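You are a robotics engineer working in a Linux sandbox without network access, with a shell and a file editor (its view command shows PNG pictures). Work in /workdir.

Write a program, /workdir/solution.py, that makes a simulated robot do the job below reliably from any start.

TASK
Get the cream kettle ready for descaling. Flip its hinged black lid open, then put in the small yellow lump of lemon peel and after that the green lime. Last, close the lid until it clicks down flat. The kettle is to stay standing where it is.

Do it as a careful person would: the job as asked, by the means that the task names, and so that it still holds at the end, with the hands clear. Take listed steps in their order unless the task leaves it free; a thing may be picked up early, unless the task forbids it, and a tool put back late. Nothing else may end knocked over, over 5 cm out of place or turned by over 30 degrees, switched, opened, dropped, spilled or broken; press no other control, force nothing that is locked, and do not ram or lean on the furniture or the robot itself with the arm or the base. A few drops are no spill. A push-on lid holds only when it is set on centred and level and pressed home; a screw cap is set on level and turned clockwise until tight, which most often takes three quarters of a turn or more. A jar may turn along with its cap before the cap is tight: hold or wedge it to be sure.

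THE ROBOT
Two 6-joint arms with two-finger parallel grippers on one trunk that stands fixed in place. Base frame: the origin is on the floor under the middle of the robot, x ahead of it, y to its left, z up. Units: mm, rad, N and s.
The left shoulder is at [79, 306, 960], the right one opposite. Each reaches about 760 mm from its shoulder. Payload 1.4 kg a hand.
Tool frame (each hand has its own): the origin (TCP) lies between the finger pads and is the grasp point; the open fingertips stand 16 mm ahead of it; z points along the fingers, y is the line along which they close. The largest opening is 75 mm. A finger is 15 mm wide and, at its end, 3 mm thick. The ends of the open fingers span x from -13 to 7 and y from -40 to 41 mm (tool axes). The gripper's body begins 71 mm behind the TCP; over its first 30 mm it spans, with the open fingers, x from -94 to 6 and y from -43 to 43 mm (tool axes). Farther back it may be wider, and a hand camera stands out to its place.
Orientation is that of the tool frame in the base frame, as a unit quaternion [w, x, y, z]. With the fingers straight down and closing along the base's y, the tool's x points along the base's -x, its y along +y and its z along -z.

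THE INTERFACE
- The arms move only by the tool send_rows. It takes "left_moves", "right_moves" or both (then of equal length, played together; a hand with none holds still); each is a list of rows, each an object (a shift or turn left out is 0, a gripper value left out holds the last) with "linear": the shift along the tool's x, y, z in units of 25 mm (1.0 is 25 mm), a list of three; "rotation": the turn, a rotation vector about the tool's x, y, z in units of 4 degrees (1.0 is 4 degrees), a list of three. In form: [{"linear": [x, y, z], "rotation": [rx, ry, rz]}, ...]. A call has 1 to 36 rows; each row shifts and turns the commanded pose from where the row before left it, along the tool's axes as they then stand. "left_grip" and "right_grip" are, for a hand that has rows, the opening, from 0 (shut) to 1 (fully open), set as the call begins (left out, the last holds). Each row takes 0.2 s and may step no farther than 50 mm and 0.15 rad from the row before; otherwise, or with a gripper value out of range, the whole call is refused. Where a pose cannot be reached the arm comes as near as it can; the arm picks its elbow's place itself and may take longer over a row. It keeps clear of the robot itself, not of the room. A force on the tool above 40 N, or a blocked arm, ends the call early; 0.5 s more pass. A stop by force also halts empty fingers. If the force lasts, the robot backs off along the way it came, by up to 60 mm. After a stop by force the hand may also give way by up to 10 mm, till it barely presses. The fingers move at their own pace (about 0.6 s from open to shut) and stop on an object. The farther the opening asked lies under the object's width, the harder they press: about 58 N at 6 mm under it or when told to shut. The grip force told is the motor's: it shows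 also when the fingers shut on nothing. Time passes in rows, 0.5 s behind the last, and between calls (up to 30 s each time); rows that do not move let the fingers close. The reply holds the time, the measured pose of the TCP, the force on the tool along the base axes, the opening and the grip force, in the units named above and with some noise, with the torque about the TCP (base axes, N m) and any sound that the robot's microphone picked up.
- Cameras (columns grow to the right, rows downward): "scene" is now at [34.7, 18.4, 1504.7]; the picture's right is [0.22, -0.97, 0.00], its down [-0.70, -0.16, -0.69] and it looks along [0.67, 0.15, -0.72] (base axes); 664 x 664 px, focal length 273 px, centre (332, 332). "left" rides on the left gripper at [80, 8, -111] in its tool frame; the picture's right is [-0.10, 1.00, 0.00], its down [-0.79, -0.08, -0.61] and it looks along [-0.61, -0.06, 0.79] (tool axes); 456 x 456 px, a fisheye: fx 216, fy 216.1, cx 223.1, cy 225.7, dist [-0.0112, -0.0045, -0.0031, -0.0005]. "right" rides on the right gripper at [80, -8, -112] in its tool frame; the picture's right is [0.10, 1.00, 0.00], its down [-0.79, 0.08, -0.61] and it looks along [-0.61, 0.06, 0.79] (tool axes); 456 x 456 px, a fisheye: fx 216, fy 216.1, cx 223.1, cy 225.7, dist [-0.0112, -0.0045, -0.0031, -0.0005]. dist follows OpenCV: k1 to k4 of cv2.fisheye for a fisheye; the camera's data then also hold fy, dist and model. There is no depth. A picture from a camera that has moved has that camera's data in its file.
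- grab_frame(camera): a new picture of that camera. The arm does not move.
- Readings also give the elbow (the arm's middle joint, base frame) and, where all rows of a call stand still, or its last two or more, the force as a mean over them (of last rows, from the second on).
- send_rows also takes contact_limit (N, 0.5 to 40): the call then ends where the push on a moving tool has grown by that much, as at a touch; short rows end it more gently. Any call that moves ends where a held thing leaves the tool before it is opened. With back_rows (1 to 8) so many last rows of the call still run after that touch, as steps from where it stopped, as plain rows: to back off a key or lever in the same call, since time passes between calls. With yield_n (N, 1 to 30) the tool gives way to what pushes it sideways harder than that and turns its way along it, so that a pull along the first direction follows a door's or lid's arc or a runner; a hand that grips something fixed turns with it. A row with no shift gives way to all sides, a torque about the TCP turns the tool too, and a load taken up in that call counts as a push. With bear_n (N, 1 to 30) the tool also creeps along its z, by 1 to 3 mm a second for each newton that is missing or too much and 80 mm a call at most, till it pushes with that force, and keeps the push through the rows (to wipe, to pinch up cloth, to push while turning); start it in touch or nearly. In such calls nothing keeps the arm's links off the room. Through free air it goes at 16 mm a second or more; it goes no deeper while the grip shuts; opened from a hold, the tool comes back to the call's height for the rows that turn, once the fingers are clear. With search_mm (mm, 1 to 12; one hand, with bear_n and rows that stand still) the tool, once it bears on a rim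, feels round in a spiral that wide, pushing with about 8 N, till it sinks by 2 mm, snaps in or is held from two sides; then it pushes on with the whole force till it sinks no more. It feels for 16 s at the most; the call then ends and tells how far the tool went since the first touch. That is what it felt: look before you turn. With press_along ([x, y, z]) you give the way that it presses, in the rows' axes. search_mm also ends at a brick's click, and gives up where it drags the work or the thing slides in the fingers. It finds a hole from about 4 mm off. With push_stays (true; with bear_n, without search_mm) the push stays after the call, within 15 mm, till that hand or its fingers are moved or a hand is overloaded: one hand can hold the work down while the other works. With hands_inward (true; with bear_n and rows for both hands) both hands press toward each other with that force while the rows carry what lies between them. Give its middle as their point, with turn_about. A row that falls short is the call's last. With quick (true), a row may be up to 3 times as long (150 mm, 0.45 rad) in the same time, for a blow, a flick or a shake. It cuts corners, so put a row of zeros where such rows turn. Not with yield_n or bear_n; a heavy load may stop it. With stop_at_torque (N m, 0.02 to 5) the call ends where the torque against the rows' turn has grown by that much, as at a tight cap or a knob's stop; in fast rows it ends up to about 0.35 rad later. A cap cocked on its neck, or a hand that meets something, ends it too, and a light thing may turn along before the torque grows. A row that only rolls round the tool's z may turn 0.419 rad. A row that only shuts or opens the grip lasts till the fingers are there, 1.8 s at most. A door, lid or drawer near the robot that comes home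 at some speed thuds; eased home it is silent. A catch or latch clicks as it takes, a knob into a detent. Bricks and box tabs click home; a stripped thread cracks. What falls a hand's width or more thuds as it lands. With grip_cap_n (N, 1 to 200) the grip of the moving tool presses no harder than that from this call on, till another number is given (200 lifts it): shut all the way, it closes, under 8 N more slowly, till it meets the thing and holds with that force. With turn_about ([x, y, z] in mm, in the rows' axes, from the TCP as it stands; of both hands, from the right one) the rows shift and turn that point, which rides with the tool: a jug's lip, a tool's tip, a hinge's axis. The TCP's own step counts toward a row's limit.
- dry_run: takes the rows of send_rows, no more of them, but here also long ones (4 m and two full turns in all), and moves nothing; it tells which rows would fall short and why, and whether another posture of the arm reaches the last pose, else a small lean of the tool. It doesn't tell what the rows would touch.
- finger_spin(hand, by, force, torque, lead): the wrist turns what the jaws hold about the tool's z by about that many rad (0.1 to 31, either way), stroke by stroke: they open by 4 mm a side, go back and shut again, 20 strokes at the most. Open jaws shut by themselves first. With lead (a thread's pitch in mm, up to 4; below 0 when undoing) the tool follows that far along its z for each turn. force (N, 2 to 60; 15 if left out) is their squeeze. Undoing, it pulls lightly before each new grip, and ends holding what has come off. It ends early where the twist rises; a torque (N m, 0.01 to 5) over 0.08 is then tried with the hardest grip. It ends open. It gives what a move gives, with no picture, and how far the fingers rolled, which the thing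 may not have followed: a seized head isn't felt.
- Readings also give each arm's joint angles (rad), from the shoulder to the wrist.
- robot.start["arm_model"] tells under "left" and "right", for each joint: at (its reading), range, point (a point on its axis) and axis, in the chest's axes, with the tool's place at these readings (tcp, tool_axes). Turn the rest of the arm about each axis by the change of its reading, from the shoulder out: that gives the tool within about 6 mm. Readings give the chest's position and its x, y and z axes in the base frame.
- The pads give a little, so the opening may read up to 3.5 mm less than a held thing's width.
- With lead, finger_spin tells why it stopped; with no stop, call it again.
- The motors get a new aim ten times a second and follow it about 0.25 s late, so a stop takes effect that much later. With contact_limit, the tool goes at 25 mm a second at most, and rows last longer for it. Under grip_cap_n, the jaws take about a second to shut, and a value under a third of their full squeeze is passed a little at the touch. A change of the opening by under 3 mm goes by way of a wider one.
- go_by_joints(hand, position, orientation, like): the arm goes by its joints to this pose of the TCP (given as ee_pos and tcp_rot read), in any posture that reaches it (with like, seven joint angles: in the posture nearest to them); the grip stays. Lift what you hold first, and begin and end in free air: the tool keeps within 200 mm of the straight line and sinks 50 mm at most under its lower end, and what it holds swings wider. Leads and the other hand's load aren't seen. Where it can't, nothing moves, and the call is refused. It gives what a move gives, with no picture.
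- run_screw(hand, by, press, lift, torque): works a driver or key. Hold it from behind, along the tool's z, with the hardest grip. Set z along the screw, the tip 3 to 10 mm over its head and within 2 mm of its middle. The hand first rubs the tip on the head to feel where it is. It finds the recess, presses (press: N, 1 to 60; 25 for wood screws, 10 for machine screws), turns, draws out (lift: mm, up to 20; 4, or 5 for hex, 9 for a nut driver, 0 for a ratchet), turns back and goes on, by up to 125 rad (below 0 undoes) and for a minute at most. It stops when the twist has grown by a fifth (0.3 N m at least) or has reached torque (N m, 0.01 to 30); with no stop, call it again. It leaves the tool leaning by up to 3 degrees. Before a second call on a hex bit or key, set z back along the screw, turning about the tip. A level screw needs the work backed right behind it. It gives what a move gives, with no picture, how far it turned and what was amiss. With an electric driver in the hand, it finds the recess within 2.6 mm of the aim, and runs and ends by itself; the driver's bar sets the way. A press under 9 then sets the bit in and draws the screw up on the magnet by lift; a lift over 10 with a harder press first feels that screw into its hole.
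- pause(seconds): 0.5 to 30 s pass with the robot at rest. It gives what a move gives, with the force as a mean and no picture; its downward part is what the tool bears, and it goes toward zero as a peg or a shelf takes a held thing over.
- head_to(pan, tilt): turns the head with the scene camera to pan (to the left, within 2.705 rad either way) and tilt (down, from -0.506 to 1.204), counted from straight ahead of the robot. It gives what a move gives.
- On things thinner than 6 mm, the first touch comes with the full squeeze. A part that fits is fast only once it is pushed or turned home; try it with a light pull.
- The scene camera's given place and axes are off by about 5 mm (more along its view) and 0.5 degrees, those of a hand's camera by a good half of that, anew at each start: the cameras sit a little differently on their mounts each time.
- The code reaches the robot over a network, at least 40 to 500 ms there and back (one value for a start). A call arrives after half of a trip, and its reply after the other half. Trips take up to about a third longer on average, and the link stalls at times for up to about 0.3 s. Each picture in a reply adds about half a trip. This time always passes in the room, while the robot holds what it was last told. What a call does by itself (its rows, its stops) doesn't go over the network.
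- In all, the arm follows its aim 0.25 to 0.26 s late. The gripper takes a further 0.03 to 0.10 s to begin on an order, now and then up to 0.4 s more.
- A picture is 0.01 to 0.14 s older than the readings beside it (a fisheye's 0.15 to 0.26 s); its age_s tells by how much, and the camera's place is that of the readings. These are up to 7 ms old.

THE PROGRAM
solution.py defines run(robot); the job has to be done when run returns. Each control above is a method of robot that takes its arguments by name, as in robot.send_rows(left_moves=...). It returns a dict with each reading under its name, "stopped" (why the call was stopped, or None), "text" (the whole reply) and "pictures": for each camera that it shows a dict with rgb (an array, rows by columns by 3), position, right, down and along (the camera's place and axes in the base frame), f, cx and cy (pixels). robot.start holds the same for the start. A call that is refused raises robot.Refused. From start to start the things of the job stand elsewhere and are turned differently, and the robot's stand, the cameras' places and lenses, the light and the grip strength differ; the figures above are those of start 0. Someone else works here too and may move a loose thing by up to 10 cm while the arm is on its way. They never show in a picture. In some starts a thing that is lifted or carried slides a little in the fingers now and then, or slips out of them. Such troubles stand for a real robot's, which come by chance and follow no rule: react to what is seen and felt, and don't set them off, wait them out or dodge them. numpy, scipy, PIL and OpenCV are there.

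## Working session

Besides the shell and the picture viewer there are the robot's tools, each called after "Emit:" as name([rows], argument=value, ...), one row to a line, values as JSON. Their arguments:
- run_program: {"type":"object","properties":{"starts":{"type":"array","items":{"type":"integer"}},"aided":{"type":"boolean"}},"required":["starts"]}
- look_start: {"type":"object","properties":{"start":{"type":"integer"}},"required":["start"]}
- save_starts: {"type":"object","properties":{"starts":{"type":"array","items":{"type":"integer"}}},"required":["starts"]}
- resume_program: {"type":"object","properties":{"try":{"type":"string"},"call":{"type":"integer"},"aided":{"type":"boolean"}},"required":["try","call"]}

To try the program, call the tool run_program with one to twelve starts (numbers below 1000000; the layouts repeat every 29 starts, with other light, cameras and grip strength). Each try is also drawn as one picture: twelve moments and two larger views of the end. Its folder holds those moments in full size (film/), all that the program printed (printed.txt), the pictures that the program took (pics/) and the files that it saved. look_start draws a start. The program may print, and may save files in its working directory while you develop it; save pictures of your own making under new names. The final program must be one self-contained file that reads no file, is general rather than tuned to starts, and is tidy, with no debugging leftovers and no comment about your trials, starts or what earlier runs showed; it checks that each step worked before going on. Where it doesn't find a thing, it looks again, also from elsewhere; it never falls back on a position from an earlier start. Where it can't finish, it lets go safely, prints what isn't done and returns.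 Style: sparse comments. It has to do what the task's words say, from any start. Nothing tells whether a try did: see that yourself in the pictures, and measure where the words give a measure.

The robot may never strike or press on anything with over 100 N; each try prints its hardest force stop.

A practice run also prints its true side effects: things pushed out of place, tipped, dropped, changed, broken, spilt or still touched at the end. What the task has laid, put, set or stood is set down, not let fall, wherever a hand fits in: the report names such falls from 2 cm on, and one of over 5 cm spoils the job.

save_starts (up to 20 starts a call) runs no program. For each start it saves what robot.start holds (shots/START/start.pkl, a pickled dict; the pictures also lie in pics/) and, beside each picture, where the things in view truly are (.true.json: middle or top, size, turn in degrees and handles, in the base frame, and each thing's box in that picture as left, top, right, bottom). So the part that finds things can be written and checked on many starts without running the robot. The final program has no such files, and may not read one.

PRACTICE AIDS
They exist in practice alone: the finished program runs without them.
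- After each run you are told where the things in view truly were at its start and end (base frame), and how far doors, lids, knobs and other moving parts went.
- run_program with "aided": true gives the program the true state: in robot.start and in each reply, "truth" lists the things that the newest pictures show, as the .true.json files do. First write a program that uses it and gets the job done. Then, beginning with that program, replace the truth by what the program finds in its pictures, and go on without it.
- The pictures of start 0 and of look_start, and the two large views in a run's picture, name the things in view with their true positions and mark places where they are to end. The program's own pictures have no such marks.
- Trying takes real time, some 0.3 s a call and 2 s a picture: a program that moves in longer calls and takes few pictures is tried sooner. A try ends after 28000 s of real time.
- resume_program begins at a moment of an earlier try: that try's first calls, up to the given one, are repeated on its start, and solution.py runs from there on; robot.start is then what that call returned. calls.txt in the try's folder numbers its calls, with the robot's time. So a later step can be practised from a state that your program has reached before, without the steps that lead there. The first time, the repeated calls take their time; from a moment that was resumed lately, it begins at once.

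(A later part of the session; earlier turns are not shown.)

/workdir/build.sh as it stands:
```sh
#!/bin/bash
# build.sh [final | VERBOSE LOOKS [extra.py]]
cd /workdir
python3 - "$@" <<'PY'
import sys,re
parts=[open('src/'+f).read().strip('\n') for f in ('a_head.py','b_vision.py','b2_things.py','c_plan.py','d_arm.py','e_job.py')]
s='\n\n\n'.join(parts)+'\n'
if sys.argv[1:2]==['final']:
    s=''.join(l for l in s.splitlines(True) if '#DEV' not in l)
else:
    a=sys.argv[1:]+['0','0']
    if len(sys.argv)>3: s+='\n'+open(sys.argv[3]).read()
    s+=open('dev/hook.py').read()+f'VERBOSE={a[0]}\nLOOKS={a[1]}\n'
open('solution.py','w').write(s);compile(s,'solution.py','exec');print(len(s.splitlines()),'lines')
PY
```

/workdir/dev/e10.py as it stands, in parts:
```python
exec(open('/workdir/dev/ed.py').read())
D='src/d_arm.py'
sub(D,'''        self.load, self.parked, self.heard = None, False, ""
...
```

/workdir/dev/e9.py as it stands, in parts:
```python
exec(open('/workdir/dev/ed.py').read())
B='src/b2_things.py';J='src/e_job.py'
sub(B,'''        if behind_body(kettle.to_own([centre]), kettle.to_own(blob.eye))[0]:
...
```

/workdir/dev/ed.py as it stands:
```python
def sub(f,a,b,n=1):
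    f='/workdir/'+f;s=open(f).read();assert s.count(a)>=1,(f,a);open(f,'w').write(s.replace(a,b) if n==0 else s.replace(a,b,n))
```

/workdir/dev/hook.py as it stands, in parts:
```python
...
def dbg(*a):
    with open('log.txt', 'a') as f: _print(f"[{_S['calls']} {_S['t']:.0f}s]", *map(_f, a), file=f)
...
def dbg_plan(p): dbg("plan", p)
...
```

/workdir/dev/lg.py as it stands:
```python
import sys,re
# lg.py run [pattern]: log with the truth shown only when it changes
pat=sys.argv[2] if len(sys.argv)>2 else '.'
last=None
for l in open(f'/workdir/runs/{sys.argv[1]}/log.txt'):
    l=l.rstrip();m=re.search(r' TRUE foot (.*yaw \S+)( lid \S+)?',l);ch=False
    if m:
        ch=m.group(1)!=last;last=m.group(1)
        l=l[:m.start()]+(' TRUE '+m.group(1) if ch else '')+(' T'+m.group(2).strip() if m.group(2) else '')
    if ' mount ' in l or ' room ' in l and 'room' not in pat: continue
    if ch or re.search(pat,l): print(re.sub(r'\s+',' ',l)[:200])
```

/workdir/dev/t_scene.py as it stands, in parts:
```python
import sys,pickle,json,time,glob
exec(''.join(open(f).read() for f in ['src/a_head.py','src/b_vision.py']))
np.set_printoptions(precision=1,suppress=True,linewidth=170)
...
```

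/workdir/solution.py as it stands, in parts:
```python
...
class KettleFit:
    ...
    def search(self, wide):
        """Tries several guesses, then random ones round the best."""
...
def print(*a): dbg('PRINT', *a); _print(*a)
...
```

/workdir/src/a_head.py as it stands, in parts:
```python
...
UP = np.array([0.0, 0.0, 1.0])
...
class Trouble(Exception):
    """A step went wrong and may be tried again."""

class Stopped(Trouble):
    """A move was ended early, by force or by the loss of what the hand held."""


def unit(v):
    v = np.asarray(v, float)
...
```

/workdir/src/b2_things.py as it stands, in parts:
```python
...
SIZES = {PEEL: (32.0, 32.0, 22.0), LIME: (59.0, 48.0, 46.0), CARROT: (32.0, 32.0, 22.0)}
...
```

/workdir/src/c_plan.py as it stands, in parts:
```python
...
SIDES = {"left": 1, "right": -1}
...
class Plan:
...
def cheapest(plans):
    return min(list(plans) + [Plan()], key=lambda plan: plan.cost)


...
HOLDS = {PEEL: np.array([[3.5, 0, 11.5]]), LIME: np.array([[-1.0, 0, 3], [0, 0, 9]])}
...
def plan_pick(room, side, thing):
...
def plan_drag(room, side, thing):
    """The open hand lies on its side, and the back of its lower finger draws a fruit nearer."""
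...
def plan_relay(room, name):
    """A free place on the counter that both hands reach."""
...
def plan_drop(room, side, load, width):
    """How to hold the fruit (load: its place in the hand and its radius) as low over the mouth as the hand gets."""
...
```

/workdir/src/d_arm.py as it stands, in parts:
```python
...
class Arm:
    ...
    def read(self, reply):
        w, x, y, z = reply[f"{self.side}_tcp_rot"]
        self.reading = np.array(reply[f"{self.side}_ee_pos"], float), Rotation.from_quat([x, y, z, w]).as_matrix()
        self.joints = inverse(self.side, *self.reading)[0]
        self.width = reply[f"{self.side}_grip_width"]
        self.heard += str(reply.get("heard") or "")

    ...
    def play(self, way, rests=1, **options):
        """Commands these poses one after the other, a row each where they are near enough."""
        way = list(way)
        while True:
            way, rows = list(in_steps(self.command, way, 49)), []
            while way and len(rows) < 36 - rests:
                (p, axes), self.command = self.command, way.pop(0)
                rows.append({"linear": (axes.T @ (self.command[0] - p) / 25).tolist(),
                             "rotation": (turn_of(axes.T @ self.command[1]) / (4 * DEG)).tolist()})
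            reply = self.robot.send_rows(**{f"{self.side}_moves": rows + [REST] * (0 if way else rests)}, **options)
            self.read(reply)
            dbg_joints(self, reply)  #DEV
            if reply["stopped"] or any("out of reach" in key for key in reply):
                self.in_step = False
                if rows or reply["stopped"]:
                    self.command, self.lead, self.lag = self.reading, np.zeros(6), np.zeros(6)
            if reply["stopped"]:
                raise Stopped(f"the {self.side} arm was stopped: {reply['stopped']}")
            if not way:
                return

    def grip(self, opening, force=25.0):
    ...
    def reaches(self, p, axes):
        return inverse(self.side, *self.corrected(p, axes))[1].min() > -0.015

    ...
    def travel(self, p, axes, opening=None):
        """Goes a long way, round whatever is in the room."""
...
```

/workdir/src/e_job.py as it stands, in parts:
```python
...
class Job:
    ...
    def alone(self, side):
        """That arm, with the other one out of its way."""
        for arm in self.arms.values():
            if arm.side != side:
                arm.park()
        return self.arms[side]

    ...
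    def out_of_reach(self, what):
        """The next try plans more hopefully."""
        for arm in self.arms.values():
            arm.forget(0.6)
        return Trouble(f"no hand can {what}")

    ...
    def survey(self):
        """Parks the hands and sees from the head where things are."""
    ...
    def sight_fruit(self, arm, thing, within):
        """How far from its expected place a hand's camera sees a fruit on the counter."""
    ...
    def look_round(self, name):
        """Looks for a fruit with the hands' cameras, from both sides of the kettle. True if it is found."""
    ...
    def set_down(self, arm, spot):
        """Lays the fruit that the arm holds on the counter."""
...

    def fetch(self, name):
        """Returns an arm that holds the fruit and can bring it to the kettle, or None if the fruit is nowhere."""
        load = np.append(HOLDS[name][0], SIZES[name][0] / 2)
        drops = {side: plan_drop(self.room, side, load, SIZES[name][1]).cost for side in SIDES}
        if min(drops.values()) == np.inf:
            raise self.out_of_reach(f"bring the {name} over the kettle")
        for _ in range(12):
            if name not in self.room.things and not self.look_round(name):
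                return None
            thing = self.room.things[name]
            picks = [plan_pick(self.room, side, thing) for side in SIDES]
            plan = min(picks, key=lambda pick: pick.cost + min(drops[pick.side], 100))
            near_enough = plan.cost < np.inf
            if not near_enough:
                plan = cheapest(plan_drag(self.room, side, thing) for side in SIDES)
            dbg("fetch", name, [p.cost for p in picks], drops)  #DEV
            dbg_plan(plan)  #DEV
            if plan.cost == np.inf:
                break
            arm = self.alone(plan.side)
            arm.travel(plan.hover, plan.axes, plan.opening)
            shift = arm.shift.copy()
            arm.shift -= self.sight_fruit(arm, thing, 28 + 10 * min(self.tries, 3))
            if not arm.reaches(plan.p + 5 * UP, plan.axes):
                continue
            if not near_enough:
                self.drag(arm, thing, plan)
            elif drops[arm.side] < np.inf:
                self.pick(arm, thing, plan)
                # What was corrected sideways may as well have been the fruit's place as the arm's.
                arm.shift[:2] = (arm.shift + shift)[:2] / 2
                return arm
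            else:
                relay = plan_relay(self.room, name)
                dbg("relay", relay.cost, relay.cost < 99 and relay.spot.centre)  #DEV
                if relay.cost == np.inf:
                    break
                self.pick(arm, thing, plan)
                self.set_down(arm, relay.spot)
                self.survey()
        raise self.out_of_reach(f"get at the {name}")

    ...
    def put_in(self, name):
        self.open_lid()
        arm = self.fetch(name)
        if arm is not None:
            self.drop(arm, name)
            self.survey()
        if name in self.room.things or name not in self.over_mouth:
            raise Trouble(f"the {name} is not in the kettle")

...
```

```bash
cd /workdir && cp -r src src_v4 && cat > /tmp/e1.py <<'EOF'
exec(open('/workdir/dev/ed.py').read())
sub('src/d_arm.py','''            if reply["stopped"]:
                raise Stopped(f"the {self.side} arm was stopped: {reply['stopped']}")
''','''            if reply["stopped"]:
                if "left the tool" in reply["stopped"]:
                    self.load = None
                raise Trouble(f"the {self.side} arm was stopped: {reply['stopped']}")
''')
sub('src/a_head.py','''class Stopped(Trouble):
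    """A move was ended early, by force or by the loss of what the hand held."""


''','')
s=open('/workdir/src/e_job.py').read()
a=s.index('    def fetch(self, name):'); b=s.index('        dbg_plan(plan)  #DEV\n        way, axes = drop_poses')
s=s[:a]+'''    def fetch(self, name):
        """Gets a fruit into a hand that can bring it to the kettle, and returns the plan for that, or None if it is nowhere."""
        load = np.append(HOLDS[name][0], SIZES[name][0] / 2)
        drops = {side: plan_drop(self.room, side, load, SIZES[name][1]) for side in SIDES}
        for count in range(16):
            if cheapest(drops.values()).cost == np.inf:
                raise self.out_of_reach(f"bring the {name} over the kettle")
            if name not in self.room.things and not self.look_round(name):
                return None
            thing = self.room.things[name]
            picks = [plan_pick(self.room, side, thing) for side in SIDES]
            pick = min(picks, key=lambda each: each.cost + min(drops[each.side].cost, 100))
            drag = cheapest(plan_drag(self.room, side, thing) for side in SIDES) if pick.cost > 7.5 + count / 2 else Plan()
            plan = drag if drag.cost < np.inf else pick
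            dbg("fetch", name, [p.cost for p in picks], {s: d.cost for s, d in drops.items()})  #DEV
            dbg_plan(plan)  #DEV
            if plan.cost == np.inf:
                break
            arm = self.alone(plan.side)
            arm.travel(plan.hover, plan.axes, plan.opening)
            shift = arm.shift.copy()
            arm.shift -= self.sight_fruit(arm, thing, 28 + 10 * min(self.tries, 3))
            if not arm.reaches(plan.p + 5 * UP, plan.axes):
                continue
            if plan is drag:
                self.drag(arm, thing, plan)
                continue
            self.pick(arm, thing, plan)
            # What was corrected sideways may as well have been the fruit's place as the arm's.
            arm.shift[:2] = (arm.shift + shift)[:2] / 2
            drops[arm.side] = plan_drop(self.room, arm.side, arm.load, arm.width)
            if drops[arm.side].cost < np.inf:
                return drops[arm.side]
            relay = plan_relay(self.room, name)
            dbg("relay", relay.cost, relay.cost < 99 and relay.spot.centre)  #DEV
            if relay.cost == np.inf:
                break
            self.set_down(arm, relay.spot)
            self.survey()
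        raise self.out_of_reach(f"get at the {name}")

    def drop(self, name, plan):
        arm, kettle = self.arms[plan.side], self.room.kettle
'''+s[b:]
open('/workdir/src/e_job.py','w').write(s)
sub('src/e_job.py','''        arm = self.fetch(name)
        if arm is not None:
            self.drop(arm, name)
''','''        plan = self.fetch(name)
        if plan:
            self.drop(name, plan)
''')
EOF
python3 /tmp/e1.py && grep -n "Stopped" src/*.py dev/x_*.py; sed -n '/def fetch/,/def put_in/p' src/e_job.py | tail -32; cat src/b_vision.py
```

```text
dev/x_dist.py:20:            raise Stopped('harness')
            drops[arm.side] = plan_drop(self.room, arm.side, arm.load, arm.width)
            if drops[arm.side].cost < np.inf:
                return drops[arm.side]
            relay = plan_relay(self.room, name)
            dbg("relay", relay.cost, relay.cost < 99 and relay.spot.centre)  #DEV
            if relay.cost == np.inf:
                break
            self.set_down(arm, relay.spot)
            self.survey()
        raise self.out_of_reach(f"get at the {name}")

    def drop(self, name, plan):
        arm, kettle = self.arms[plan.side], self.room.kettle
        dbg_plan(plan)  #DEV
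        way, axes = drop_poses(kettle, plan.place, plan.axes, arm.load[:3])
        arm.travel(way[0], plan.axes)
        self.over_mouth.add(name)
        self.sight_load(arm, name, self.sight_kettle(arm, True, 0.03).picture)
        self.check_reach(arm, way[3], plan.axes)
        arm.settle(way[1], plan.axes, within=4, tries=1)
        self.sight_load(arm, name, self.sight_kettle(arm, False, 0.03).picture)
        way, axes = drop_poses(kettle, plan.place, plan.axes, arm.load[:3])
        arm.follow(way[2:], axes[2:], 12)
        arm.settle(way[3], plan.axes, within=3, tries=2)
        dbg_look(arm, "release")  #DEV
        self.feel_load(arm, name)
        arm.grip(plan.opening)
        arm.load = None
        arm.play([], rests=2)
        arm.follow(way[2::-1], axes[2::-1])

    def put_in(self, name):
# ---------------------------------------------------------------- pictures

class Picture:
    def __init__(self, data):
        self.rgb = np.asarray(data["rgb"])[..., :3].astype(np.float32)
        gray = self.rgb.mean(-1)
        self.position = np.array(data["position"], float)
        axes = np.array([data["right"], data["down"], data["along"]], float).T
        self.axes = Rotation.from_matrix(axes).as_matrix()
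        self.focal = np.array([data["f"], data.get("fy", data["f"])], float)
        self.centre = np.array([data["cx"], data["cy"]], float)
        self.dist = data.get("dist")
        self.usable = np.zeros(gray.shape, np.uint8)
        if self.dist is None:
            self.usable[3:-3, 3:-3] = 1
        else:
            size = gray.shape[0]
            cv2.circle(self.usable, (size // 2, size // 2), size // 2 - 8, 1, -1)
        pale = self.rgb[(self.rgb.min(-1) > 0.7 * self.rgb.max(-1)) & (gray > np.percentile(gray, 60))]
        cast = np.median(pale / pale.mean(-1, keepdims=True), 0) if len(pale) > 500 else np.ones(3)
        self.balanced = (self.rgb / cast).astype(np.float32)
        self.white = np.percentile(gray, 90)
        # Anything coloured counts as light, so that only black things are dark.
        colourful = cv2.GaussianBlur(self.balanced, (0, 0), 0.7)
        self.light = gray + np.clip(np.ptp(colourful, axis=-1) - 8, 0, None)
        self.tones = np.dstack([self.light, np.clip(colourful[..., :2].min(-1) - colourful[..., 2], -12, 48)])

    def carry(self, old, new):
        """Moves the camera along with a hand that goes from one pose to another."""
        swing = new[1] @ old[1].T
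        self.position, self.axes = new[0] + swing @ (self.position - old[0]), swing @ self.axes

    def hide(self, centres, radii):
        """Marks what lies behind these balls as not to be used."""
        local = (centres - self.position) @ self.axes
        for pixel, place, radius in zip(self.pixels(local), local, radii):
            if place[2] > 0.3 * norm(place) and norm(place) > 1.5 * radius:
                size = 1.15 * self.focal[0] * radius / (place[2] if self.dist is None else norm(place))
                cv2.circle(self.usable, tuple(int(v) for v in pixel), int(size + 2), 0, -1)

    def stretch(self, angle):
        k, t = self.dist, angle * angle
        return 1 + t * (k[0] + t * (k[1] + t * (k[2] + t * k[3])))

    def pixels(self, local):
        """Pixels of points given in the camera's own axes."""
        if self.dist is None:
            scale = 1 / np.maximum(local[..., 2], 1e-3)
        else:
            off = np.hypot(local[..., 0], local[..., 1]) + 1e-9
            angle = np.minimum(np.arctan2(off, local[..., 2]), 1.6)
            scale = angle * self.stretch(angle) / off
        return self.centre + self.focal * local[..., :2] * scale[..., None]

    def project(self, points):
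        return self.pixels((np.asarray(points, float) - self.position) @ self.axes)

    def rays(self, pixels):
        flat = (np.asarray(pixels, float) - self.centre) / self.focal
        if self.dist is None:
            return unit(np.concatenate([flat, np.ones_like(flat[..., :1])], -1)) @ self.axes.T
        off = norm(flat)[..., None] + 1e-9
        angle = off
        for _ in range(6):
            angle = off / self.stretch(angle)
        return np.concatenate([flat / off * np.sin(angle), np.cos(angle)], -1) @ self.axes.T

    def on_level(self, pixels, z):
        rays = self.rays(pixels)
        return self.position + rays * ((z - self.position[2]) / np.minimum(rays[..., 2:], -1e-3))


def sample(image, pixels):
    flat = np.asarray(pixels, np.float32).reshape(-1, 2)
    padded = np.zeros(((len(flat) // 256 + 1) * 256, 2), np.float32)
    padded[:len(flat)] = flat
    values = cv2.remap(image, padded.reshape(-1, 256, 2), None, cv2.INTER_LINEAR)
    return values.reshape((-1,) + image.shape[2:])[:len(flat)].reshape(pixels.shape[:-1] + image.shape[2:])


# Edges of a finger (tool frame, y from its pad outward), and the shifts that a hand's camera may have on its mount.
FINGER_EDGES = np.concatenate([np.linspace(*edge) for edge in (
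    ([8.2, 23, -53.4], [8.2, 7.3, -16], 16), ([8.2, 6.1, -12], [8.2, 1.7, 13], 8), ([-10, 0, 10], [-39, 0, -34], 16))]
).reshape(-1, 2, 3)
MOUNT_SHIFTS = np.stack(grid(*[range(-9, 10)] * 3), -1)


def match_fingers(picture, p, axes, opening):
    """For each shift of the camera, how well the fingers' edges lie on the picture's."""
    pairs = p + np.concatenate([(FINGER_EDGES + [0, opening / 2, 0]) * [1, way, 1] for way in (1, -1)]) @ axes.T
    normals = np.repeat(unit(np.diff(picture.project(pairs), axis=1))[..., ::-1] * [1, -1], 2, 1)
    pixels = picture.project(pairs - (MOUNT_SHIFTS @ axes.T)[:, None, None])
    a, b = (sample(picture.light, pixels + way * normals) for way in (1.2, -1.2))
    return np.minimum(np.abs(a - b) / (a + b + 25) / 0.25, 1).mean((1, 2))


# ---------------------------------------------------------------- seeing the kettle

def wall_at(z):
    return np.interp(z, WALL[:, 0], WALL[:, 1])


def on_wall(bearing, z):
    return np.stack(np.broadcast_arrays(wall_at(z) * np.cos(bearing), wall_at(z) * np.sin(bearing), z), -1)


def lid_cloud():
    profile = ((52.7, 193.7), (58.9, 199.7), (58.4, 201.9), (55, 204), (40, 207.3), (20, 210), (2, 211.4))
    points = np.concatenate([ring(r, z, n=72) for r, z in profile])
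    points[:, 0] = np.maximum(points[:, 0], -41.8)
    return points


def gauge_edge():
    """The frame of the water gauge, and the ways out of it."""
    z, across = np.arange(41, 146, 9.2), np.array([-8, -3, 3, 8])
    edges = [(12, z, [1, 0, 0]), (-12, z, [-1, 0, 0]), (across, 36.3, -UP), (across, 146.3, UP)]
    points = [on_wall(-102 * DEG + aside / wall_at(z), z) for aside, z, _ in edges]
    return np.concatenate(points), np.concatenate([np.tile(edge[2], (len(p), 1)) for edge, p in zip(edges, points)])


SPOUT = 59.4 + 19 * np.exp(-(np.arange(-180, 180, 5) / 16.6) ** 2)
LIP_LINE = ring(SPOUT, 194, n=72)
MOUTH_CLOUD = np.concatenate([LIP_LINE, ring(SPOUT, RIM, n=72)])
LID_CLOUD = lid_cloud()
HEAD_CLOUD = np.concatenate([ring(r, z, KNOB[0], 24) for r, z in ((9.6, 219), (11.7, 222.2), (11.7, 225.4), (9.8, 227))])
NECK_CLOUD = np.concatenate([ring(5.3, z, KNOB[0], 16) for z in (210, 222)])
PIN_CLOUD = HINGE + np.concatenate([ring(3.2, y, n=12) for y in (-13.8, 13.8)])[:, [0, 2, 1]]
BASE_CLOUD = np.concatenate([ring(76, 0), ring(76, 11)])
PADDLE_CLOUD = np.array(list(itertools.product((97, 125), (-11.7, 11.7), (21, 26)))) @ about(2, -60 * DEG).T
GAUGE_EDGE = gauge_edge()
MOUTH, LID, HEAD, NECK, PIN, BASE, PADDLE, GRIP, GAUGE, SEAM, LIP, SIDE = range(12)


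def behind_body(points, eye):
    steps = points[:, None] + unit(eye - points)[:, None] * np.arange(5, 260, 6)[:, None]
    return ((norm(steps[..., :2]) < wall_at(steps[..., 2]) - 1) & (steps[..., 2] < RIM - 3)).any(1)


def resampled(line, at):
    return np.stack([np.interp(at, np.arange(len(line)), column) for column in line.T], -1)


def kettle_outline(eye, lid):
    """Points on the kettle's edges as seen from eye (kettle frame), the ways from dark to light there, and their parts."""
    ahead = unit([0, 0, 170] - eye)
    across = unit(np.cross(ahead, UP))
    view = np.array([across, np.cross(ahead, across), ahead])

    def flat(points):
        local = (points - eye) @ view.T
        return (500 * local[:, :2] / np.maximum(local[:, 2:], 10)).astype(np.float32)

    def convex(cloud, spacing):
        hull = cloud[cv2.convexHull(flat(cloud), returnPoints=False)[:, 0]]
        closed = np.vstack([hull, hull[:1]])
        along = np.concatenate([[0], np.cumsum(norm(np.diff(flat(closed), axis=0)))]) * norm(cloud.mean(0) - eye) / 500
        at = np.interp(np.arange(spacing / 2, along[-1], spacing), along, np.arange(len(along)))
        points = resampled(closed, at)
        out = unit(np.cross(np.diff(closed, axis=0)[at.astype(int)], points - eye))
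        return points, out * np.sign(np.sum(out * (points - cloud.mean(0)), -1))[:, None], flat(hull)

    def facing(points, out, least=0.25):
        front = np.sum(unit(points[:, :2]) * unit(eye[:2] - points[:, :2]), -1) > least
        return points[front], np.broadcast_to(out, points.shape)[front]

    parts = [convex(*c) for c in ((MOUTH_CLOUD, 6), (swung(LID_CLOUD, lid), 5), (swung(HEAD_CLOUD, lid), 2.5),
                                  (swung(NECK_CLOUD, lid), 2.5), (PIN_CLOUD, 4), (BASE_CLOUD, 8), (PADDLE_CLOUD, 5))]
    hulls = [part[2] for part in parts[:BASE]]
    parts = [part[:2] for part in parts]

    spine = resampled(HANDLE, np.arange(0.4, len(HANDLE) - 1.3, 0.34))
    side = unit(np.cross(np.gradient(spine, axis=0), spine - eye))
    side = np.vstack([side, -side])
    parts.append((np.vstack([spine, spine]) + HANDLE_RADIUS * side, side))

    parts += [facing(*GAUGE_EDGE, 0.4), facing(ring(75, 11.2, n=60), UP), facing(LIP_LINE, -UP, 0.1)]
    z = np.arange(16, RIM - 12, 5.0)
    taper = (wall_at(z + 4) - wall_at(z - 4)) / 8
    aside = np.arccos(np.clip((wall_at(z) + taper * (eye[2] - z)) / norm(eye[:2]), -1, 1))
    sides = np.concatenate([on_wall(np.arctan2(eye[1], eye[0]) + way * aside, z) for way in (1, -1)])
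    sides = sides[(sides[:, 2] < 160) | (sides[:, 0] > -35)]
    parts.append((sides, -unit(sides * [1, 1, 0])))

    kept = []
    for part, (points, out) in enumerate(parts):
        probe = points + 1.5 * out
        keep = ~behind_body(probe, eye) | (part in (GAUGE, SIDE))
        keep &= (norm(np.cross(unit(probe - eye)[:, None], spine - eye)) > HANDLE_RADIUS).all(1)
        for other, hull in enumerate(hulls):
            if other != part and (other, part) != (MOUTH, LIP):
                keep &= np.array([cv2.pointPolygonTest(hull, (x, y), False) < 0 for x, y in flat(probe).tolist()], bool)
        if part == BASE:
            keep &= points[:, 2] < 2
        if part == MOUTH:
            keep &= (points[:, 2] > RIM - 1) & (norm(eye) > 550)
        kept.append((points[keep], out[keep], np.full(keep.sum(), part)))
    return [np.concatenate(k) for k in zip(*kept)]


def rise(inner, outer, part):
    """The step between two tones: from dark to light, or onto the cream body from anything else."""
    light, yellow = np.moveaxis(outer - inner, -1, 0)
    return np.where(part == SIDE, np.abs(light) + 5 * yellow, np.where(part == LIP, 0.8 * light + 4 * yellow, light))


def clearness(inner, outer, part):
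    return rise(inner, outer, part) / (inner[..., 0] + outer[..., 0] + 25) / np.where(part >= LIP, 0.22, 0.32)


def contrast(picture, pixels, normals, part, reach):
    """How well the pixels lie on edges, each from -0.65 to 0.75."""
    inner, outer = (sample(picture.tones, pixels + way * normals) for way in (-reach, reach))
    return (clearness(inner, outer, part).clip(-0.4, 1) - 0.25) * sample(picture.usable, pixels)


def edge_offsets(picture, pixels, normals, part, reach):
    """Offset along each normal to the best edge, and that edge's weight."""
    steps = np.arange(-reach - 2, reach + 2.01, 0.5)
    along = normals[:, None, ::-1] * [1, -1]
    line = pixels[:, None] + normals[:, None] * steps[:, None]
    profile = sample(picture.tones, line + np.array([-1, 0, 1])[:, None, None, None] * along).mean(0)
    slope = rise(profile[:, 2:-6], profile[:, 6:-2], part[:, None])
    strength = clearness(profile[:, :-8], profile[:, 8:], part[:, None])
    steps = steps[4:-4]
    peak = np.zeros(slope.shape, bool)
    peak[:, 1:-1] = (slope[:, 1:-1] >= slope[:, 2:]) & (slope[:, 1:-1] > slope[:, :-2])
    best = np.argmax(peak * strength.clip(0, 1.3) * (1 - 0.5 * (steps / reach) ** 2), 1).clip(1, len(steps) - 2)
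    rows = np.arange(len(best))
    low, mid, high = (slope[rows, best + k] for k in (-1, 0, 1))
    fine = np.clip(0.25 * (low - high) / np.minimum(low - 2 * mid + high, -1e-3), -0.25, 0.25)
    return steps[best] + fine, strength[rows, best].clip(0, 1) * peak[rows, best]


class KettleFit:
    """Where a picture shows the kettle: x is a shift, a turn about a pivot (base axes) and a change of the lid's angle."""

    def __init__(self, picture, kettle, pivot, spread):
        self.picture, self.kettle, self.pivot, self.spread = picture, kettle, pivot, np.array(spread, float)
        self.x, self.quality = np.zeros(7), 0.0

    @property
    def lid(self):
        return self.kettle.lid + self.x[6]

    def found(self):
        return Kettle((self.kettle.foot + self.x[:3]) * [1, 1, 0] + COUNTER * UP, self.kettle.yaw + self.x[5], self.lid)

    def put_right(self, p, axes):
        """Where a pose that goes with the camera truly is, given that the kettle stands where it should."""
        swing = turn(self.x[3:6])
        return self.pivot + (p - self.pivot - self.x[:3]) @ swing, swing.T @ axes

    def place(self, points, x):
        return self.pivot + x[:3] + (self.kettle.to_base(points) - self.pivot) @ turn(x[3:6]).T

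    def outline(self, x):
        eye = self.kettle.to_own(self.pivot + (self.picture.position - self.pivot - x[:3]) @ turn(x[3:6]))
        points, out, part = kettle_outline(eye, self.kettle.lid + x[6])
        pixels = self.picture.project(self.place(points, x))
        normals = unit(self.picture.project(self.place(points + out, x)) - pixels)
        seen = sample(self.picture.usable, pixels) > 0
        return points[seen], part[seen], pixels[seen], normals[seen]

    def swings(self, span, count):
        """First guesses for a hand's camera: the outline turned about the eye and moved nearer or farther."""
        points, part, _, normals = self.outline(self.x)
        eye, axes = self.picture.position, self.picture.axes
        local = (self.place(points, self.x) - eye) @ axes
        middle = local.mean(0)
        pan, tilt, roll, farther = grid(*[np.arange(-span, span + 1e-6, 1.2 * DEG)] * 2, np.arange(-2, 3) * 3 * DEG,
                                        np.arange(-2, 3) * 0.045)
        turns = turn(np.stack([pan, tilt, 0 * pan], -1)) @ turn(roll[:, None] * unit(middle))
        scores = -2 * (pan ** 2 + tilt ** 2 + roll ** 2) / span ** 2
        for rows in np.array_split(np.arange(len(pan)), 16):
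            pixels = self.picture.pixels((local[::2] + farther[rows, None, None] * middle) @ np.swapaxes(turns[rows], 1, 2))
            scores[rows] += 2 * contrast(self.picture, pixels, normals[::2], part[::2], 3.5).sum(1)
        guesses = []
        for _ in range(count):
            best = np.argmax(scores)
            scores[np.hypot(pan - pan[best], tilt - tilt[best]) + 0.3 * np.abs(farther - farther[best]) < 1.5 * DEG] = -np.inf
            swing = axes @ turns[best] @ axes.T
            shift = eye + swing @ (self.pivot + self.x[:3] - eye + farther[best] * axes @ middle) - self.pivot
            guesses.append(np.concatenate([shift, turn_of(swing @ turn(self.x[3:6])), self.x[6:]]))
        return guesses

    def fitter(self):
        """A function that slides the outline, as it is now, from a guess onto the picture's edges."""
        start = self.x
        points, part, pixels, normals = self.outline(start)
        on_lid = np.isin(part, (LID, HEAD, NECK))

        def pixels_at(x):
            return self.picture.project(self.place(np.where(on_lid[:, None], swung(points, x[6] - start[6]), points), x))

        slopes = np.stack([np.sum((pixels_at(start + step) - pixels) * normals, -1) / step.sum()
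                           for step in np.diag([1, 1, 1, 0.005, 0.005, 0.005, 0.005])], -1)

        def slide(x, reaches):
            for reach in reaches:
                offsets, weights = edge_offsets(self.picture, pixels_at(x), normals, part, reach)
                change = np.zeros(7)
                for _ in range(6):
                    miss = offsets - slopes @ change
                    w = weights / (1 + (miss / (0.25 * reach + 0.3)) ** 2) ** 2 / 2
                    change = np.linalg.solve(slopes.T @ (slopes * w[:, None]) + np.diag(self.spread ** -2.0),
                                             slopes.T @ (w * offsets) - x / self.spread ** 2)
                x = x + change
            hits = np.minimum(2.5 * weights, 1) / (1 + (miss / 1.3) ** 4)
            self.debug = (points, part, pixels_at(x), normals, miss, weights)  #DEV
            return (hits.sum() - 0.5 * np.sum((x / self.spread) ** 2)) / max(len(hits), 60), x

        return slide, slopes

    def refine(self, reaches):
        for reach in reaches:
            self.quality, self.x = self.fitter()[0](self.x, [reach, reach])
        return self

    def search(self, wide):
        """Tries several guesses, then random ones round the best."""
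        slide, slopes = self.fitter()
        if len(slopes) < 30:
            return self
        guesses = [self.x] + self.swings(11 * DEG, 6) if wide else [self.x]
        self.x = max((slide(x, [6, 5, 4, 3, 2]) for x in guesses), key=lambda tried: tried[0])[1]
        rng = np.random.default_rng(0)
        for jump in (6.0, 4.5, 3.0):
            slide, slopes = self.fitter()
            scatter = np.linalg.inv(slopes.T @ slopes * 6 / max(len(slopes), 30) / jump ** 2 + np.diag(self.spread ** -2.0))
            guesses = [self.x, *rng.multivariate_normal(self.x, scatter, 20)]
            self.x = max((slide(x, [5, 4, 3, 2]) for x in guesses), key=lambda tried: tried[0])[1]
        return self.refine([2])

    def find_lid(self):
        """Takes the lid's angle that suits the picture best."""
        angles = np.linspace(0, LID_OPEN, 28)
        outlines = [self.outline(np.append(self.x[:6], angle - self.kettle.lid)) for angle in angles]
        scores = [contrast(self.picture, pixels, normals, part, 2.0).sum() for _, part, pixels, normals in outlines]
        self.kettle = Kettle(self.kettle.foot, self.kettle.yaw, angles[np.argmax(scores)])
        self.x[6] = 0
        return self


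def likely_stands(picture, foot, yaws, lids, shifts, tolerance):
    """A kettle for each yaw and lid, shifted to suit the picture; the best comes first."""
    guesses = []
    for yaw, lid in itertools.product(yaws, lids):
        guess = Kettle(foot, yaw, lid)
        points, out, part = kettle_outline(guess.to_own(picture.position), lid)
        normals = unit(picture.project(guess.to_base(points + out)) - picture.project(guess.to_base(points)))
        sums = contrast(picture, picture.project(guess.to_base(points) + shifts[:, None]), normals, part, tolerance).sum(1)
        guesses.append((-sums.max(), Kettle(foot + shifts[np.argmax(sums)], yaw, lid)))
    return [guess for _, guess in sorted(guesses, key=lambda guess: guess[0])]


def fit_from_head(picture, near):
    shifts = np.stack(grid(range(-8, 9, 2), range(-8, 9, 2), [-4, 0, 4]), -1)
    guess = likely_stands(picture, near.foot, near.yaw + np.arange(-9, 10, 2) * DEG, [near.lid], shifts, 1.8)[0]
    fit = KettleFit(picture, guess, guess.foot, [30, 30, 3, 0.006, 0.006, 0.3, 1e-4])
    fit.refine([2.5, 2, 2]).find_lid().spread[6] = 0.05
    return fit.refine([2, 2])


def find_kettle(picture):
    """Searches the head camera's picture for the dark mouth over the pale body over the dark base."""
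    feet = np.stack(grid(range(280, 820, 6), range(-450, 451, 6), [COUNTER]), -1)
    facing = about(2, np.arctan2(*(picture.position - feet)[:, 1::-1].T))

    def light_at(radius, z):
        return sample(picture.light, picture.project(feet[:, None] + apply(facing[:, None], ring(radius, z)[np.arange(-8, 9, 2)])))

    def darker(a, b):
        return np.clip((b - a) / (a + b + 25) / 0.3, -0.4, 1).mean(1)

    score = (darker(light_at(50, RIM), light_at(61, RIM - 14)) + darker(light_at(25, RIM), light_at(70, 100))
             + np.minimum(darker(light_at(76, 5), light_at(78, 25)), darker(light_at(76, 5), light_at(90, 0))))
    shifts = np.stack(grid(range(-24, 25, 4), range(-24, 25, 4), [0]), -1)
    fits = []
    for _ in range(3):
        foot = feet[np.argmax(score)]
        score[norm(feet - foot) < 30] = -9
        guesses = likely_stands(picture, foot, np.arange(0, 360, 7.5) * DEG, (0, LID_OPEN), shifts, 3.0)
        for _ in range(3):
            fits.append(fit_from_head(picture, guesses[0]))
            guesses = [guess for guess in guesses if np.cos(guess.yaw - guesses[0].yaw) < 0.9]
        if any(fit.quality > 0.7 for fit in fits):
            break
    return max(fits, key=lambda fit: fit.quality)
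```

```bash
cd /workdir && sed -i "s/raise Stopped('harness')/raise Trouble('harness')/" dev/x_dist.py && ./build.sh 0 0
```

```text
1776 lines
```

Emit:
run_program(starts=[124,134,141,163], aided=true)

```text
start 124: the program ran to its end; ended at 218 s after 106 calls; force stops 0; side effects: none; picture: runs/034_start124/film.png
truly, at the start (base frame, mm): kettle lid middle [620.0, 55.0, 1113.0], turned to -0.0 degrees (shut 0.0, open 82.0); lemon peel middle [546.0, 286.0, 925.0], turned -80.0 degrees; kettle middle [596.0, 41.0, 1012.0], turned -150.0 degrees; lime middle [689.0, -277.0, 937.0], turned -72.0 degrees; carrot end middle [560.0, -242.0, 925.0], turned 0.0 degrees; kettle switch middle [527.0, 114.0, 936.0], turned to -0.0 degrees (shut 0.0, open 14.0); top snack drawer middle [685.0, 115.0, 746.0], slid to 0.0 (shut 0.0, open 475.0)
truly, at the end (base frame, mm): kettle lid middle [619.0, 54.0, 1113.0], turned to -0.0 degrees (shut 0.0, open 82.0); kettle middle [594.0, 41.0, 1012.0], turned -151.0 degrees; carrot end middle [560.0, -242.0, 925.0], turned 0.0 degrees
truly, parts that move: kettle lid turns from 0 (shut) to 82 (open) degrees: -0 at the start, -0 to 82 on the way, -0 at the end; kettle switch turns from 0 (shut) to 14 (open) degrees: -0 at the start, -0 to -0 on the way, 0 at the end; top snack drawer slides from 0 (shut) to 475 (open) mm: 0 at the start, 0 to 0 on the way, 0 at the end; salad spinner crank turns from 0 (shut) to 360 (open) degrees: 0 at the start, 0 to 0 on the way, 0 at the end; spinner basket turns from 0 (shut) to 360 (open) degrees: 0 at the start, 0 to 0 on the way, 0 at the end; salad spinner lid turns from 0 (shut) to 100 (open) degrees: -0 at the start, -0 to -0 on the way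, -0 at the end
Trouble: the lime is not where it was
Done: the lemon peel and the lime are in the kettle, and its lid is shut.
cpu 25 calls 106 time 218.2

start 134: the program ran to its end; ended at 284 s after 144 calls; force stops 0; side effects: none; picture: runs/034_start134/film.png
truly, at the start (base frame, mm): kettle lid middle [599.0, 167.0, 1113.0], turned to -0.0 degrees (shut 0.0, open 82.0); lemon peel middle [786.0, 255.0, 925.0], turned 80.0 degrees; kettle middle [575.0, 153.0, 1012.0], turned -150.0 degrees; lime middle [786.0, -132.0, 937.0], turned -48.0 degrees; kettle switch middle [506.0, 225.0, 936.0], turned to -0.0 degrees (shut 0.0, open 14.0); carrot end middle [560.0, -156.0, 925.0], turned 0.0 degrees; top snack drawer middle [685.0, 215.0, 746.0], slid to 0.0 (shut 0.0, open 475.0)
truly, at the end (base frame, mm): kettle lid middle [598.0, 165.0, 1113.0], turned to -0.0 degrees (shut 0.0, open 82.0); kettle middle [573.0, 152.0, 1012.0], turned -152.0 degrees; kettle switch middle [506.0, 226.0, 936.0], turned to 0.0 degrees (shut 0.0, open 14.0)
truly, parts that move: kettle lid turns from 0 (shut) to 82 (open) degrees: -0 at the start, -0 to 82 on the way, -0 at the end; kettle switch turns from 0 (shut) to 14 (open) degrees: -0 at the start, -0 to -0 on the way, 0 at the end; top snack drawer slides from 0 (shut) to 475 (open) mm: 0 at the start, 0 to 0 on the way, 0 at the end; top utensil drawer slides from 0 (shut) to 475 (open) mm: 0 at the start, 0 to 0 on the way, 0 at the end; salad spinner lid turns from 0 (shut) to 100 (open) degrees: -0 at the start, -0 to -0 on the way, -0 at the end; salad spinner crank turns from 0 (shut) to 360 (open) degrees: 0 at the start, 0 to 0 on the way, 0 at the end; spinner basket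 turns from 0 (shut) to 360 (open) degrees: 0 at the start, 0 to 0 on the way, 0 at the end; middle snack drawer slides from 0 (shut) to 475 (open) mm: 0 at the start, 0 to 0 on the way, 0 at the end
Done: the lemon peel and the lime are in the kettle, and its lid is shut.
cpu 29 calls 144 time 283.4

start 141: the program ran to its end; ended at 191 s after 79 calls; force stops 0; side effects: none; picture: runs/034_start141/film.png
truly, at the start (base frame, mm): kettle lid middle [490.0, -58.0, 1113.0], turned to -0.0 degrees (shut 0.0, open 82.0); lemon peel middle [691.0, 54.0, 925.0], turned -11.0 degrees; kettle middle [474.0, -34.0, 1012.0], turned 126.0 degrees; lime middle [538.0, -390.0, 937.0], turned -143.0 degrees; carrot end middle [460.0, -420.0, 925.0], turned 0.0 degrees; kettle switch middle [538.0, 41.0, 936.0], turned to -0.0 degrees (shut 0.0, open 14.0); top snack drawer middle [585.0, 65.0, 746.0], slid to 0.0 (shut 0.0, open 475.0)
truly, at the end (base frame, mm): kettle lid middle [489.0, -57.0, 1113.0], turned to -0.0 degrees (shut 0.0, open 82.0); lemon peel middle [537.0, -81.0, 954.0], turned 30.0 degrees; kettle middle [473.0, -34.0, 1012.0], turned 126.0 degrees; carrot end middle [460.0, -420.0, 925.0], turned 0.0 degrees
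truly, parts that move: kettle lid turns from 0 (shut) to 82 (open) degrees: -0 at the start, -0 to 81.9 on the way, -0 at the end; kettle switch turns from 0 (shut) to 14 (open) degrees: -0 at the start, -0 to -0 on the way, 0 at the end; top snack drawer slides from 0 (shut) to 475 (open) mm: 0 at the start, 0 to 0 on the way, 0 at the end; salad spinner crank turns from 0 (shut) to 360 (open) degrees: 0 at the start, 0 to 0 on the way, 0 at the end; salad spinner lid turns from 0 (shut) to 100 (open) degrees: -0 at the start, -0 to -0 on the way, -0 at the end; spinner basket turns from 0 (shut) to 360 (open) degrees: 0 at the start, 0 to 0 on the way, 0 at the end; top utensil drawer slides from 0 (shut) to 475 (open) mm: 0 at the start, 0 to 0 on the way, 0 at the end
Done: the lemon peel and the lime are in the kettle, and its lid is shut.
cpu 25 calls 79 time 190.5

start 163: the program ran to its end; ended at 389 s after 166 calls; force stops 0; side effects: none; picture: runs/034_start163/film.png
truly, at the start (base frame, mm): kettle lid middle [599.0, 167.0, 1113.0], turned to -0.0 degrees (shut 0.0, open 82.0); lemon peel middle [786.0, 255.0, 925.0], turned 80.0 degrees; kettle middle [575.0, 153.0, 1012.0], turned -150.0 degrees; lime middle [786.0, -132.0, 937.0], turned -48.0 degrees; kettle switch middle [506.0, 225.0, 936.0], turned to -0.0 degrees (shut 0.0, open 14.0); carrot end middle [560.0, -156.0, 925.0], turned 0.0 degrees; top snack drawer middle [685.0, 215.0, 746.0], slid to 0.0 (shut 0.0, open 475.0)
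truly, at the end (base frame, mm): kettle lid middle [598.0, 166.0, 1113.0], turned to -0.0 degrees (shut 0.0, open 82.0); kettle middle [574.0, 153.0, 1012.0], turned -151.0 degrees; kettle switch middle [506.0, 226.0, 936.0], turned to 0.0 degrees (shut 0.0, open 14.0)
truly, parts that move: kettle lid turns from 0 (shut) to 82 (open) degrees: -0 at the start, -0 to 82 on the way, -0 at the end; kettle switch turns from 0 (shut) to 14 (open) degrees: -0 at the start, -0 to -0 on the way, 0 at the end; top snack drawer slides from 0 (shut) to 475 (open) mm: 0 at the start, 0 to 0 on the way, 0 at the end; top utensil drawer slides from 0 (shut) to 475 (open) mm: 0 at the start, 0 to 0 on the way, 0 at the end; salad spinner crank turns from 0 (shut) to 360 (open) degrees: 0 at the start, 0 to 0 on the way, 0 at the end; salad spinner lid turns from 0 (shut) to 100 (open) degrees: -0 at the start, -0 to -0 on the way, -0 at the end; spinner basket turns from 0 (shut) to 360 (open) degrees: 0 at the start, 0 to 0 on the way, 0 at the end; middle snack drawer slides from 0 (shut) to 475 (open) mm: 0 at the start, 0 to 0 on the way, 0 at the end
Done: the lemon peel and the lime are in the kettle, and its lid is shut.
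cpu 33 calls 166 time 388.1
```

```bash
cd /workdir && for r in 034_start134 034_start163 034_start141; do echo == $r; python3 dev/lg.py $r 'fetch|dragged|PRINT|relay|load' | cut -c1-150; done
```

```text
== 034_start134
[6 10s] survey q 0.89 shift [ 3.2 2.4 -1.9] turn [-0. -0.1 0.6] lid -1.2 TRUE [601.8 168.5 914. ] yaw -150 Tlid -0.0
[14 30s] sight left q 0.88 shift [4.4 6.1 0.8] turn [ 1.2 -0. -1.9] lid 80.5 TRUE [600.4 167.6 914. ] yaw -152 Tlid 80.4
[18 40s] survey q 0.90 shift [ 4.1 1.3 -1.9] turn [-0. -0.1 -0.6] lid 83.4 TRUE [600.4 166.6 914. ] yaw -152 Tlid 82.0
[20 47s] fetch lemon peel (inf inf) {left=3.29 right=inf}
[29 63s] dragged [-30. 19.8 0. ] [769.6 272.9 921.5] (759.00 270.00 925.00)
[29 63s] fetch lemon peel (inf inf) {left=3.29 right=inf}
[37 75s] dragged [-44. 27.7 0. ] [731.9 293.1 921.5] (722.00 290.00 925.00)
[37 75s] fetch lemon peel (4.47 inf) {left=3.29 right=inf}
[49 92s] load 3 [ 2.8 0.5 12.4 16. ] 29.70
[51 99s] load 3 [ 3.9 -0.5 13. 16. ] 29.70
[53 101s] load 3 [ 3.8 -0.4 13. 16. ] 29.70
[60 114s] fetch lime (inf inf) {left=3.68 right=inf}
[68 134s] dragged [-25.4 -11.8 0. ] [ 791.1 -135.6 937. ] (786.00 -133.00 937.00)
[68 134s] fetch lime (inf inf) {left=3.68 right=inf}
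[77 153s] dragged [-28. -0.3 0. ] [ 783.2 -141.6 937. ] (779.00 -144.00 937.00)
[77 153s] fetch lime (inf inf) {left=3.68 right=inf}
[86 165s] dragged [-44. -0.3 0. ] [ 744. -145.1 937. ] (739.00 -152.00 936.00)
[86 165s] fetch lime (inf 5.66) {left=3.68 right=inf}
[97 183s] load 3 [ 1.8 -0.7 12.7 29.5] 53.00
[97 183s] relay 0.35 [552. -40. 937.]
[103 201s] fetch lime (0.55 0.16) {left=3.68 right=inf}
[116 224s] load 3 [-0.4 -0.5 3.1 29.5] 50.50
[118 235s] load 3 [ 0.1 0.5 3.6 29.5] 49.90
[121 238s] load 3 [ 0.3 1. 3.7 29.5] 49.90
[144 283s] PRINT Done: the lemon peel and the lime are in the kettle, and its lid is shut.
[144 283s] PRINT cpu 29 calls 144 time 283.40
== 034_start163
[6 12s] survey q 0.91 shift [ 0.7 1.5 -0. ] turn [-0.2 0. 1. ] lid -0.7 TRUE [601.8 168.5 914. ] yaw -150 Tlid -0.0
[15 36s] sight left q 0.81 shift [3.2 3.3 1.2] turn [ 1.1 0.3 -1. ] lid 79.9 TRUE [601.1 168. 914. ] yaw -151 Tlid 79.9
[21 56s] fetch lemon peel (inf inf) {left=3.26 right=inf}
[29 76s] dragged [-43.5 28.4 0. ] [747.5 283.7 921.5] (753.00 277.00 925.00)
[29 76s] fetch lemon peel (inf inf) {left=3.26 right=inf}
[39 95s] dragged [-44.4 27.1 0. ] [709.1 304.3 921.5] (716.00 296.00 925.00)
[39 95s] fetch lemon peel (2.62 inf) {left=3.26 right=inf}
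[51 118s] load 3 [ 2.2 -0.6 9.3 16. ] 29.90
[53 127s] load 3 [ 2.7 -0.6 9.5 16. ] 29.90
[55 130s] load 3 [ 2.5 -0.6 9.4 16. ] 29.90
[62 145s] fetch lime (inf inf) {left=3.83 right=inf}
[70 170s] dragged [-18.2 -8.3 0. ] [ 801.3 -140.2 937. ] (786.00 -132.00 937.00)
[70 170s] fetch lime (inf inf) {left=3.83 right=inf}
[80 193s] dragged [-28. -0.1 0. ] [ 794.3 -146.9 937. ] (780.00 -144.00 937.00)
[80 193s] fetch lime (inf inf) {left=3.83 right=inf}
[90 211s] dragged [-44. 0.2 0. ] [ 796.2 -143. 937. ] (780.00 -144.00 937.00)
[90 211s] fetch lime (inf inf) {left=3.83 right=inf}
[98 226s] dragged [-44. -0. 0.] [ 797.2 -138.6 937. ] (780.00 -143.00 937.00)
[98 226s] fetch lime (inf inf) {left=3.83 right=inf}
[106 242s] dragged [-44. -0.3 0. ] [ 775. -133.7 937. ] (758.00 -143.00 938.00)
[106 242s] fetch lime (inf 9.04) {left=3.83 right=inf}
[118 265s] load 3 [ 6.5 -0.4 13.2 29.5] 51.00
[118 265s] relay 0.45 [552. -4. 937.]
[124 286s] fetch lime (0.71 0.21) {left=3.83 right=inf}
[139 317s] load 3 [ 1.5 -1.1 4.6 29.5] 55.40
[141 330s] load 3 [ 2.6 -2.3 5.3 29.5] 54.80
[143 332s] load 3 [ 2.7 -1.9 5.4 29.5] 54.80
[166 388s] PRINT Done: the lemon peel and the lime are in the kettle, and its lid is shut.
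[166 388s] PRINT cpu 33 calls 166 time 388.10
== 034_start141
[6 11s] survey q 0.90 shift [ 3.3 -0.4 -0.1] turn [ 0.1 -0.1 1.4] lid -0.4 TRUE [492.2 -59.1 914. ] yaw 126 Tlid -0.0
[17 37s] sight right q 0.73 shift [ 6.6 -5.6 3.5] turn [0.4 0.9 0.9] lid 82.4 TRUE [491.2 -59.1 914. ] yaw 126 Tlid 81.4
[21 49s] fetch lemon peel (7.46 inf) {left=3.43 right=1.01}
[32 74s] load 3 [ 9.3 0.6 11.8 16. ] 28.10
[34 86s] load 3 [ 9.4 1. 11.9 16. ] 28.10
[36 88s] load 3 [ 9.3 1.1 11.9 16. ] 28.10
[43 106s] fetch lime (inf 0.16) {left=5.04 right=1.55}
[54 130s] load 3 [-1.3 0.3 1. 29.5] 44.20
[56 137s] load 3 [ 1. 1.7 2.5 29.5] 44.20
[59 140s] load 3 [ 0.6 0.9 2.3 29.5] 44.20
[79 190s] PRINT Done: the lemon peel and the lime are in the kettle, and its lid is shut.
[79 190s] PRINT cpu 25 calls 79 time 190.50
```

```bash
cd /workdir && ./build.sh final && (python3 -m pyflakes solution.py 2>&1 | head); python3 - <<'EOF'
import ast,re
s=open('/workdir/solution.py').read()
t=ast.parse(s)
names=set()
for n in ast.walk(t):
    if isinstance(n,(ast.FunctionDef,ast.ClassDef)): names.add(n.name)
for n in t.body:
    if isinstance(n,ast.Assign):
        for x in ast.walk(n.targets[0]):
            if isinstance(x,ast.Name): names.add(x.id)
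for n in ast.walk(t):
    if isinstance(n,ast.Attribute) and isinstance(n.ctx,ast.Store): names.add(n.attr)
for n in sorted(names):
    c=len(re.findall(r'\b'+n+r'\b',s))
    if c<2: print('unused',n)
# stored-only attributes
loads={n.attr for n in ast.walk(t) if isinstance(n,ast.Attribute) and isinstance(n.ctx,ast.Load)}
print('stored only',{n.attr for n in ast.walk(t) if isinstance(n,ast.Attribute) and isinstance(n.ctx,ast.Store)}-loads)
# unused locals/args
for f in ast.walk(t):
    if isinstance(f,ast.FunctionDef):
        st={n.id for n in ast.walk(f) if isinstance(n,ast.Name) and isinstance(n.ctx,ast.Store)}|{a.arg for a in f.args.args}
        ld={n.id for n in ast.walk(f) if isinstance(n,ast.Name) and isinstance(n.ctx,ast.Load)}
        u=st-ld-{'_','self'}
        if u: print(f.name,u)
# undefined globals
import builtins
defined=set(dir(builtins))|{n.id for n in ast.walk(t) if isinstance(n,ast.Name) and isinstance(n.ctx,ast.Store)}|{a.arg for f in ast.walk(t) if isinstance(f,(ast.FunctionDef,ast.Lambda)) for a in f.args.args+f.args.kwonlyargs+[x for x in (f.args.vararg,f.args.kwarg) if x]}|names|{'np','cv2','itertools','Rotation','trouble'}
print('undefined',{n.id for n in ast.walk(t) if isinstance(n,ast.Name)}-defined)
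print('longest',max(map(len,s.splitlines())), sum(len(l)>130 for l in s.splitlines()))
print([l for l in s.splitlines() if re.search(r'dbg|truth|open\(|pickle|DEV',l)])
EOF
grep -n "^\s*#" solution.py
```

```text
1677 lines
python3.13: No module named pyflakes
unused GRIP
unused PADDLE
unused PIN
unused SEAM
unused run
stored only set()
undefined set()
longest 137 4
['    def is_open(self):']
8:# Lengths are in mm and angles in rad.
13:# The kettle in its own frame: origin under the body's axis, x toward the handle.
92:# ---------------------------------------------------------------- pictures
114:        # Anything coloured counts as light, so that only black things are dark.
172:# Edges of a finger (tool frame, y from its pad outward), and the shifts that a hand's camera may have on its mount.
188:# ---------------------------------------------------------------- seeing the kettle
482:# ---------------------------------------------------------------- seeing the small things
486:# A thing's place is the middle of its outline, this high over the counter.
560:            # The edge lies where the colour has fallen by half; it is found to a quarter of a pixel.
598:# ---------------------------------------------------------------- the arm's geometry
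603:# Joints: base, shoulder, elbow, wrist pitch, wrist yaw, roll. The elbow and the yaw stay short of their singularities.
686:# ---------------------------------------------------------------- what is in the way
834:# ---------------------------------------------------------------- plans for the lid
955:# ---------------------------------------------------------------- plans for the fruit
957:# Where between the pads a fruit is best held (tool frame). The peel is a dome and is safe only by its foot.
1087:# ---------------------------------------------------------------- moving an arm
1090:# Friction keeps each moving joint about this far behind its aim.
1255:            # Rows are relative; after a stop only a move to a given pose makes the command known again.
1262:# ---------------------------------------------------------------- the job
1296:    # Looking
1372:    # The lid
1520:    # The fruit
1588:            # What was corrected sideways may as well have been the fruit's place as the arm's.
1627:    # Going on after trouble
```

```bash
cd /workdir && awk 'length>130 {print FILENAME": "FNR": "$0}' src/*.py | grep -v "#DEV"
```

```text
src/b2_things.py: 70:         core = cv2.morphologyEx(cv2.morphologyEx(core, cv2.MORPH_OPEN, np.ones((2, 2)), anchor=(0, 0)), cv2.MORPH_CLOSE, np.ones((3, 3)))
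src/b2_things.py: 108:     contours, _ = cv2.findContours(cv2.morphologyEx(lid, cv2.MORPH_OPEN, np.ones((3, 3))), cv2.RETR_EXTERNAL, cv2.CHAIN_APPROX_SIMPLE)
src/b_vision.py: 371:         return sample(picture.light, picture.project(feet[:, None] + apply(facing[:, None], ring(radius, z)[np.arange(-8, 9, 2)])))
src/c_plan.py: 103:     gaps = [to_solid(norm(own[..., :2]) - wall_at(own[..., 2]), own[..., 2] - RIM), to_segment(own, [-52, 0, 165], [-70, 0, 190]) - 10,
```

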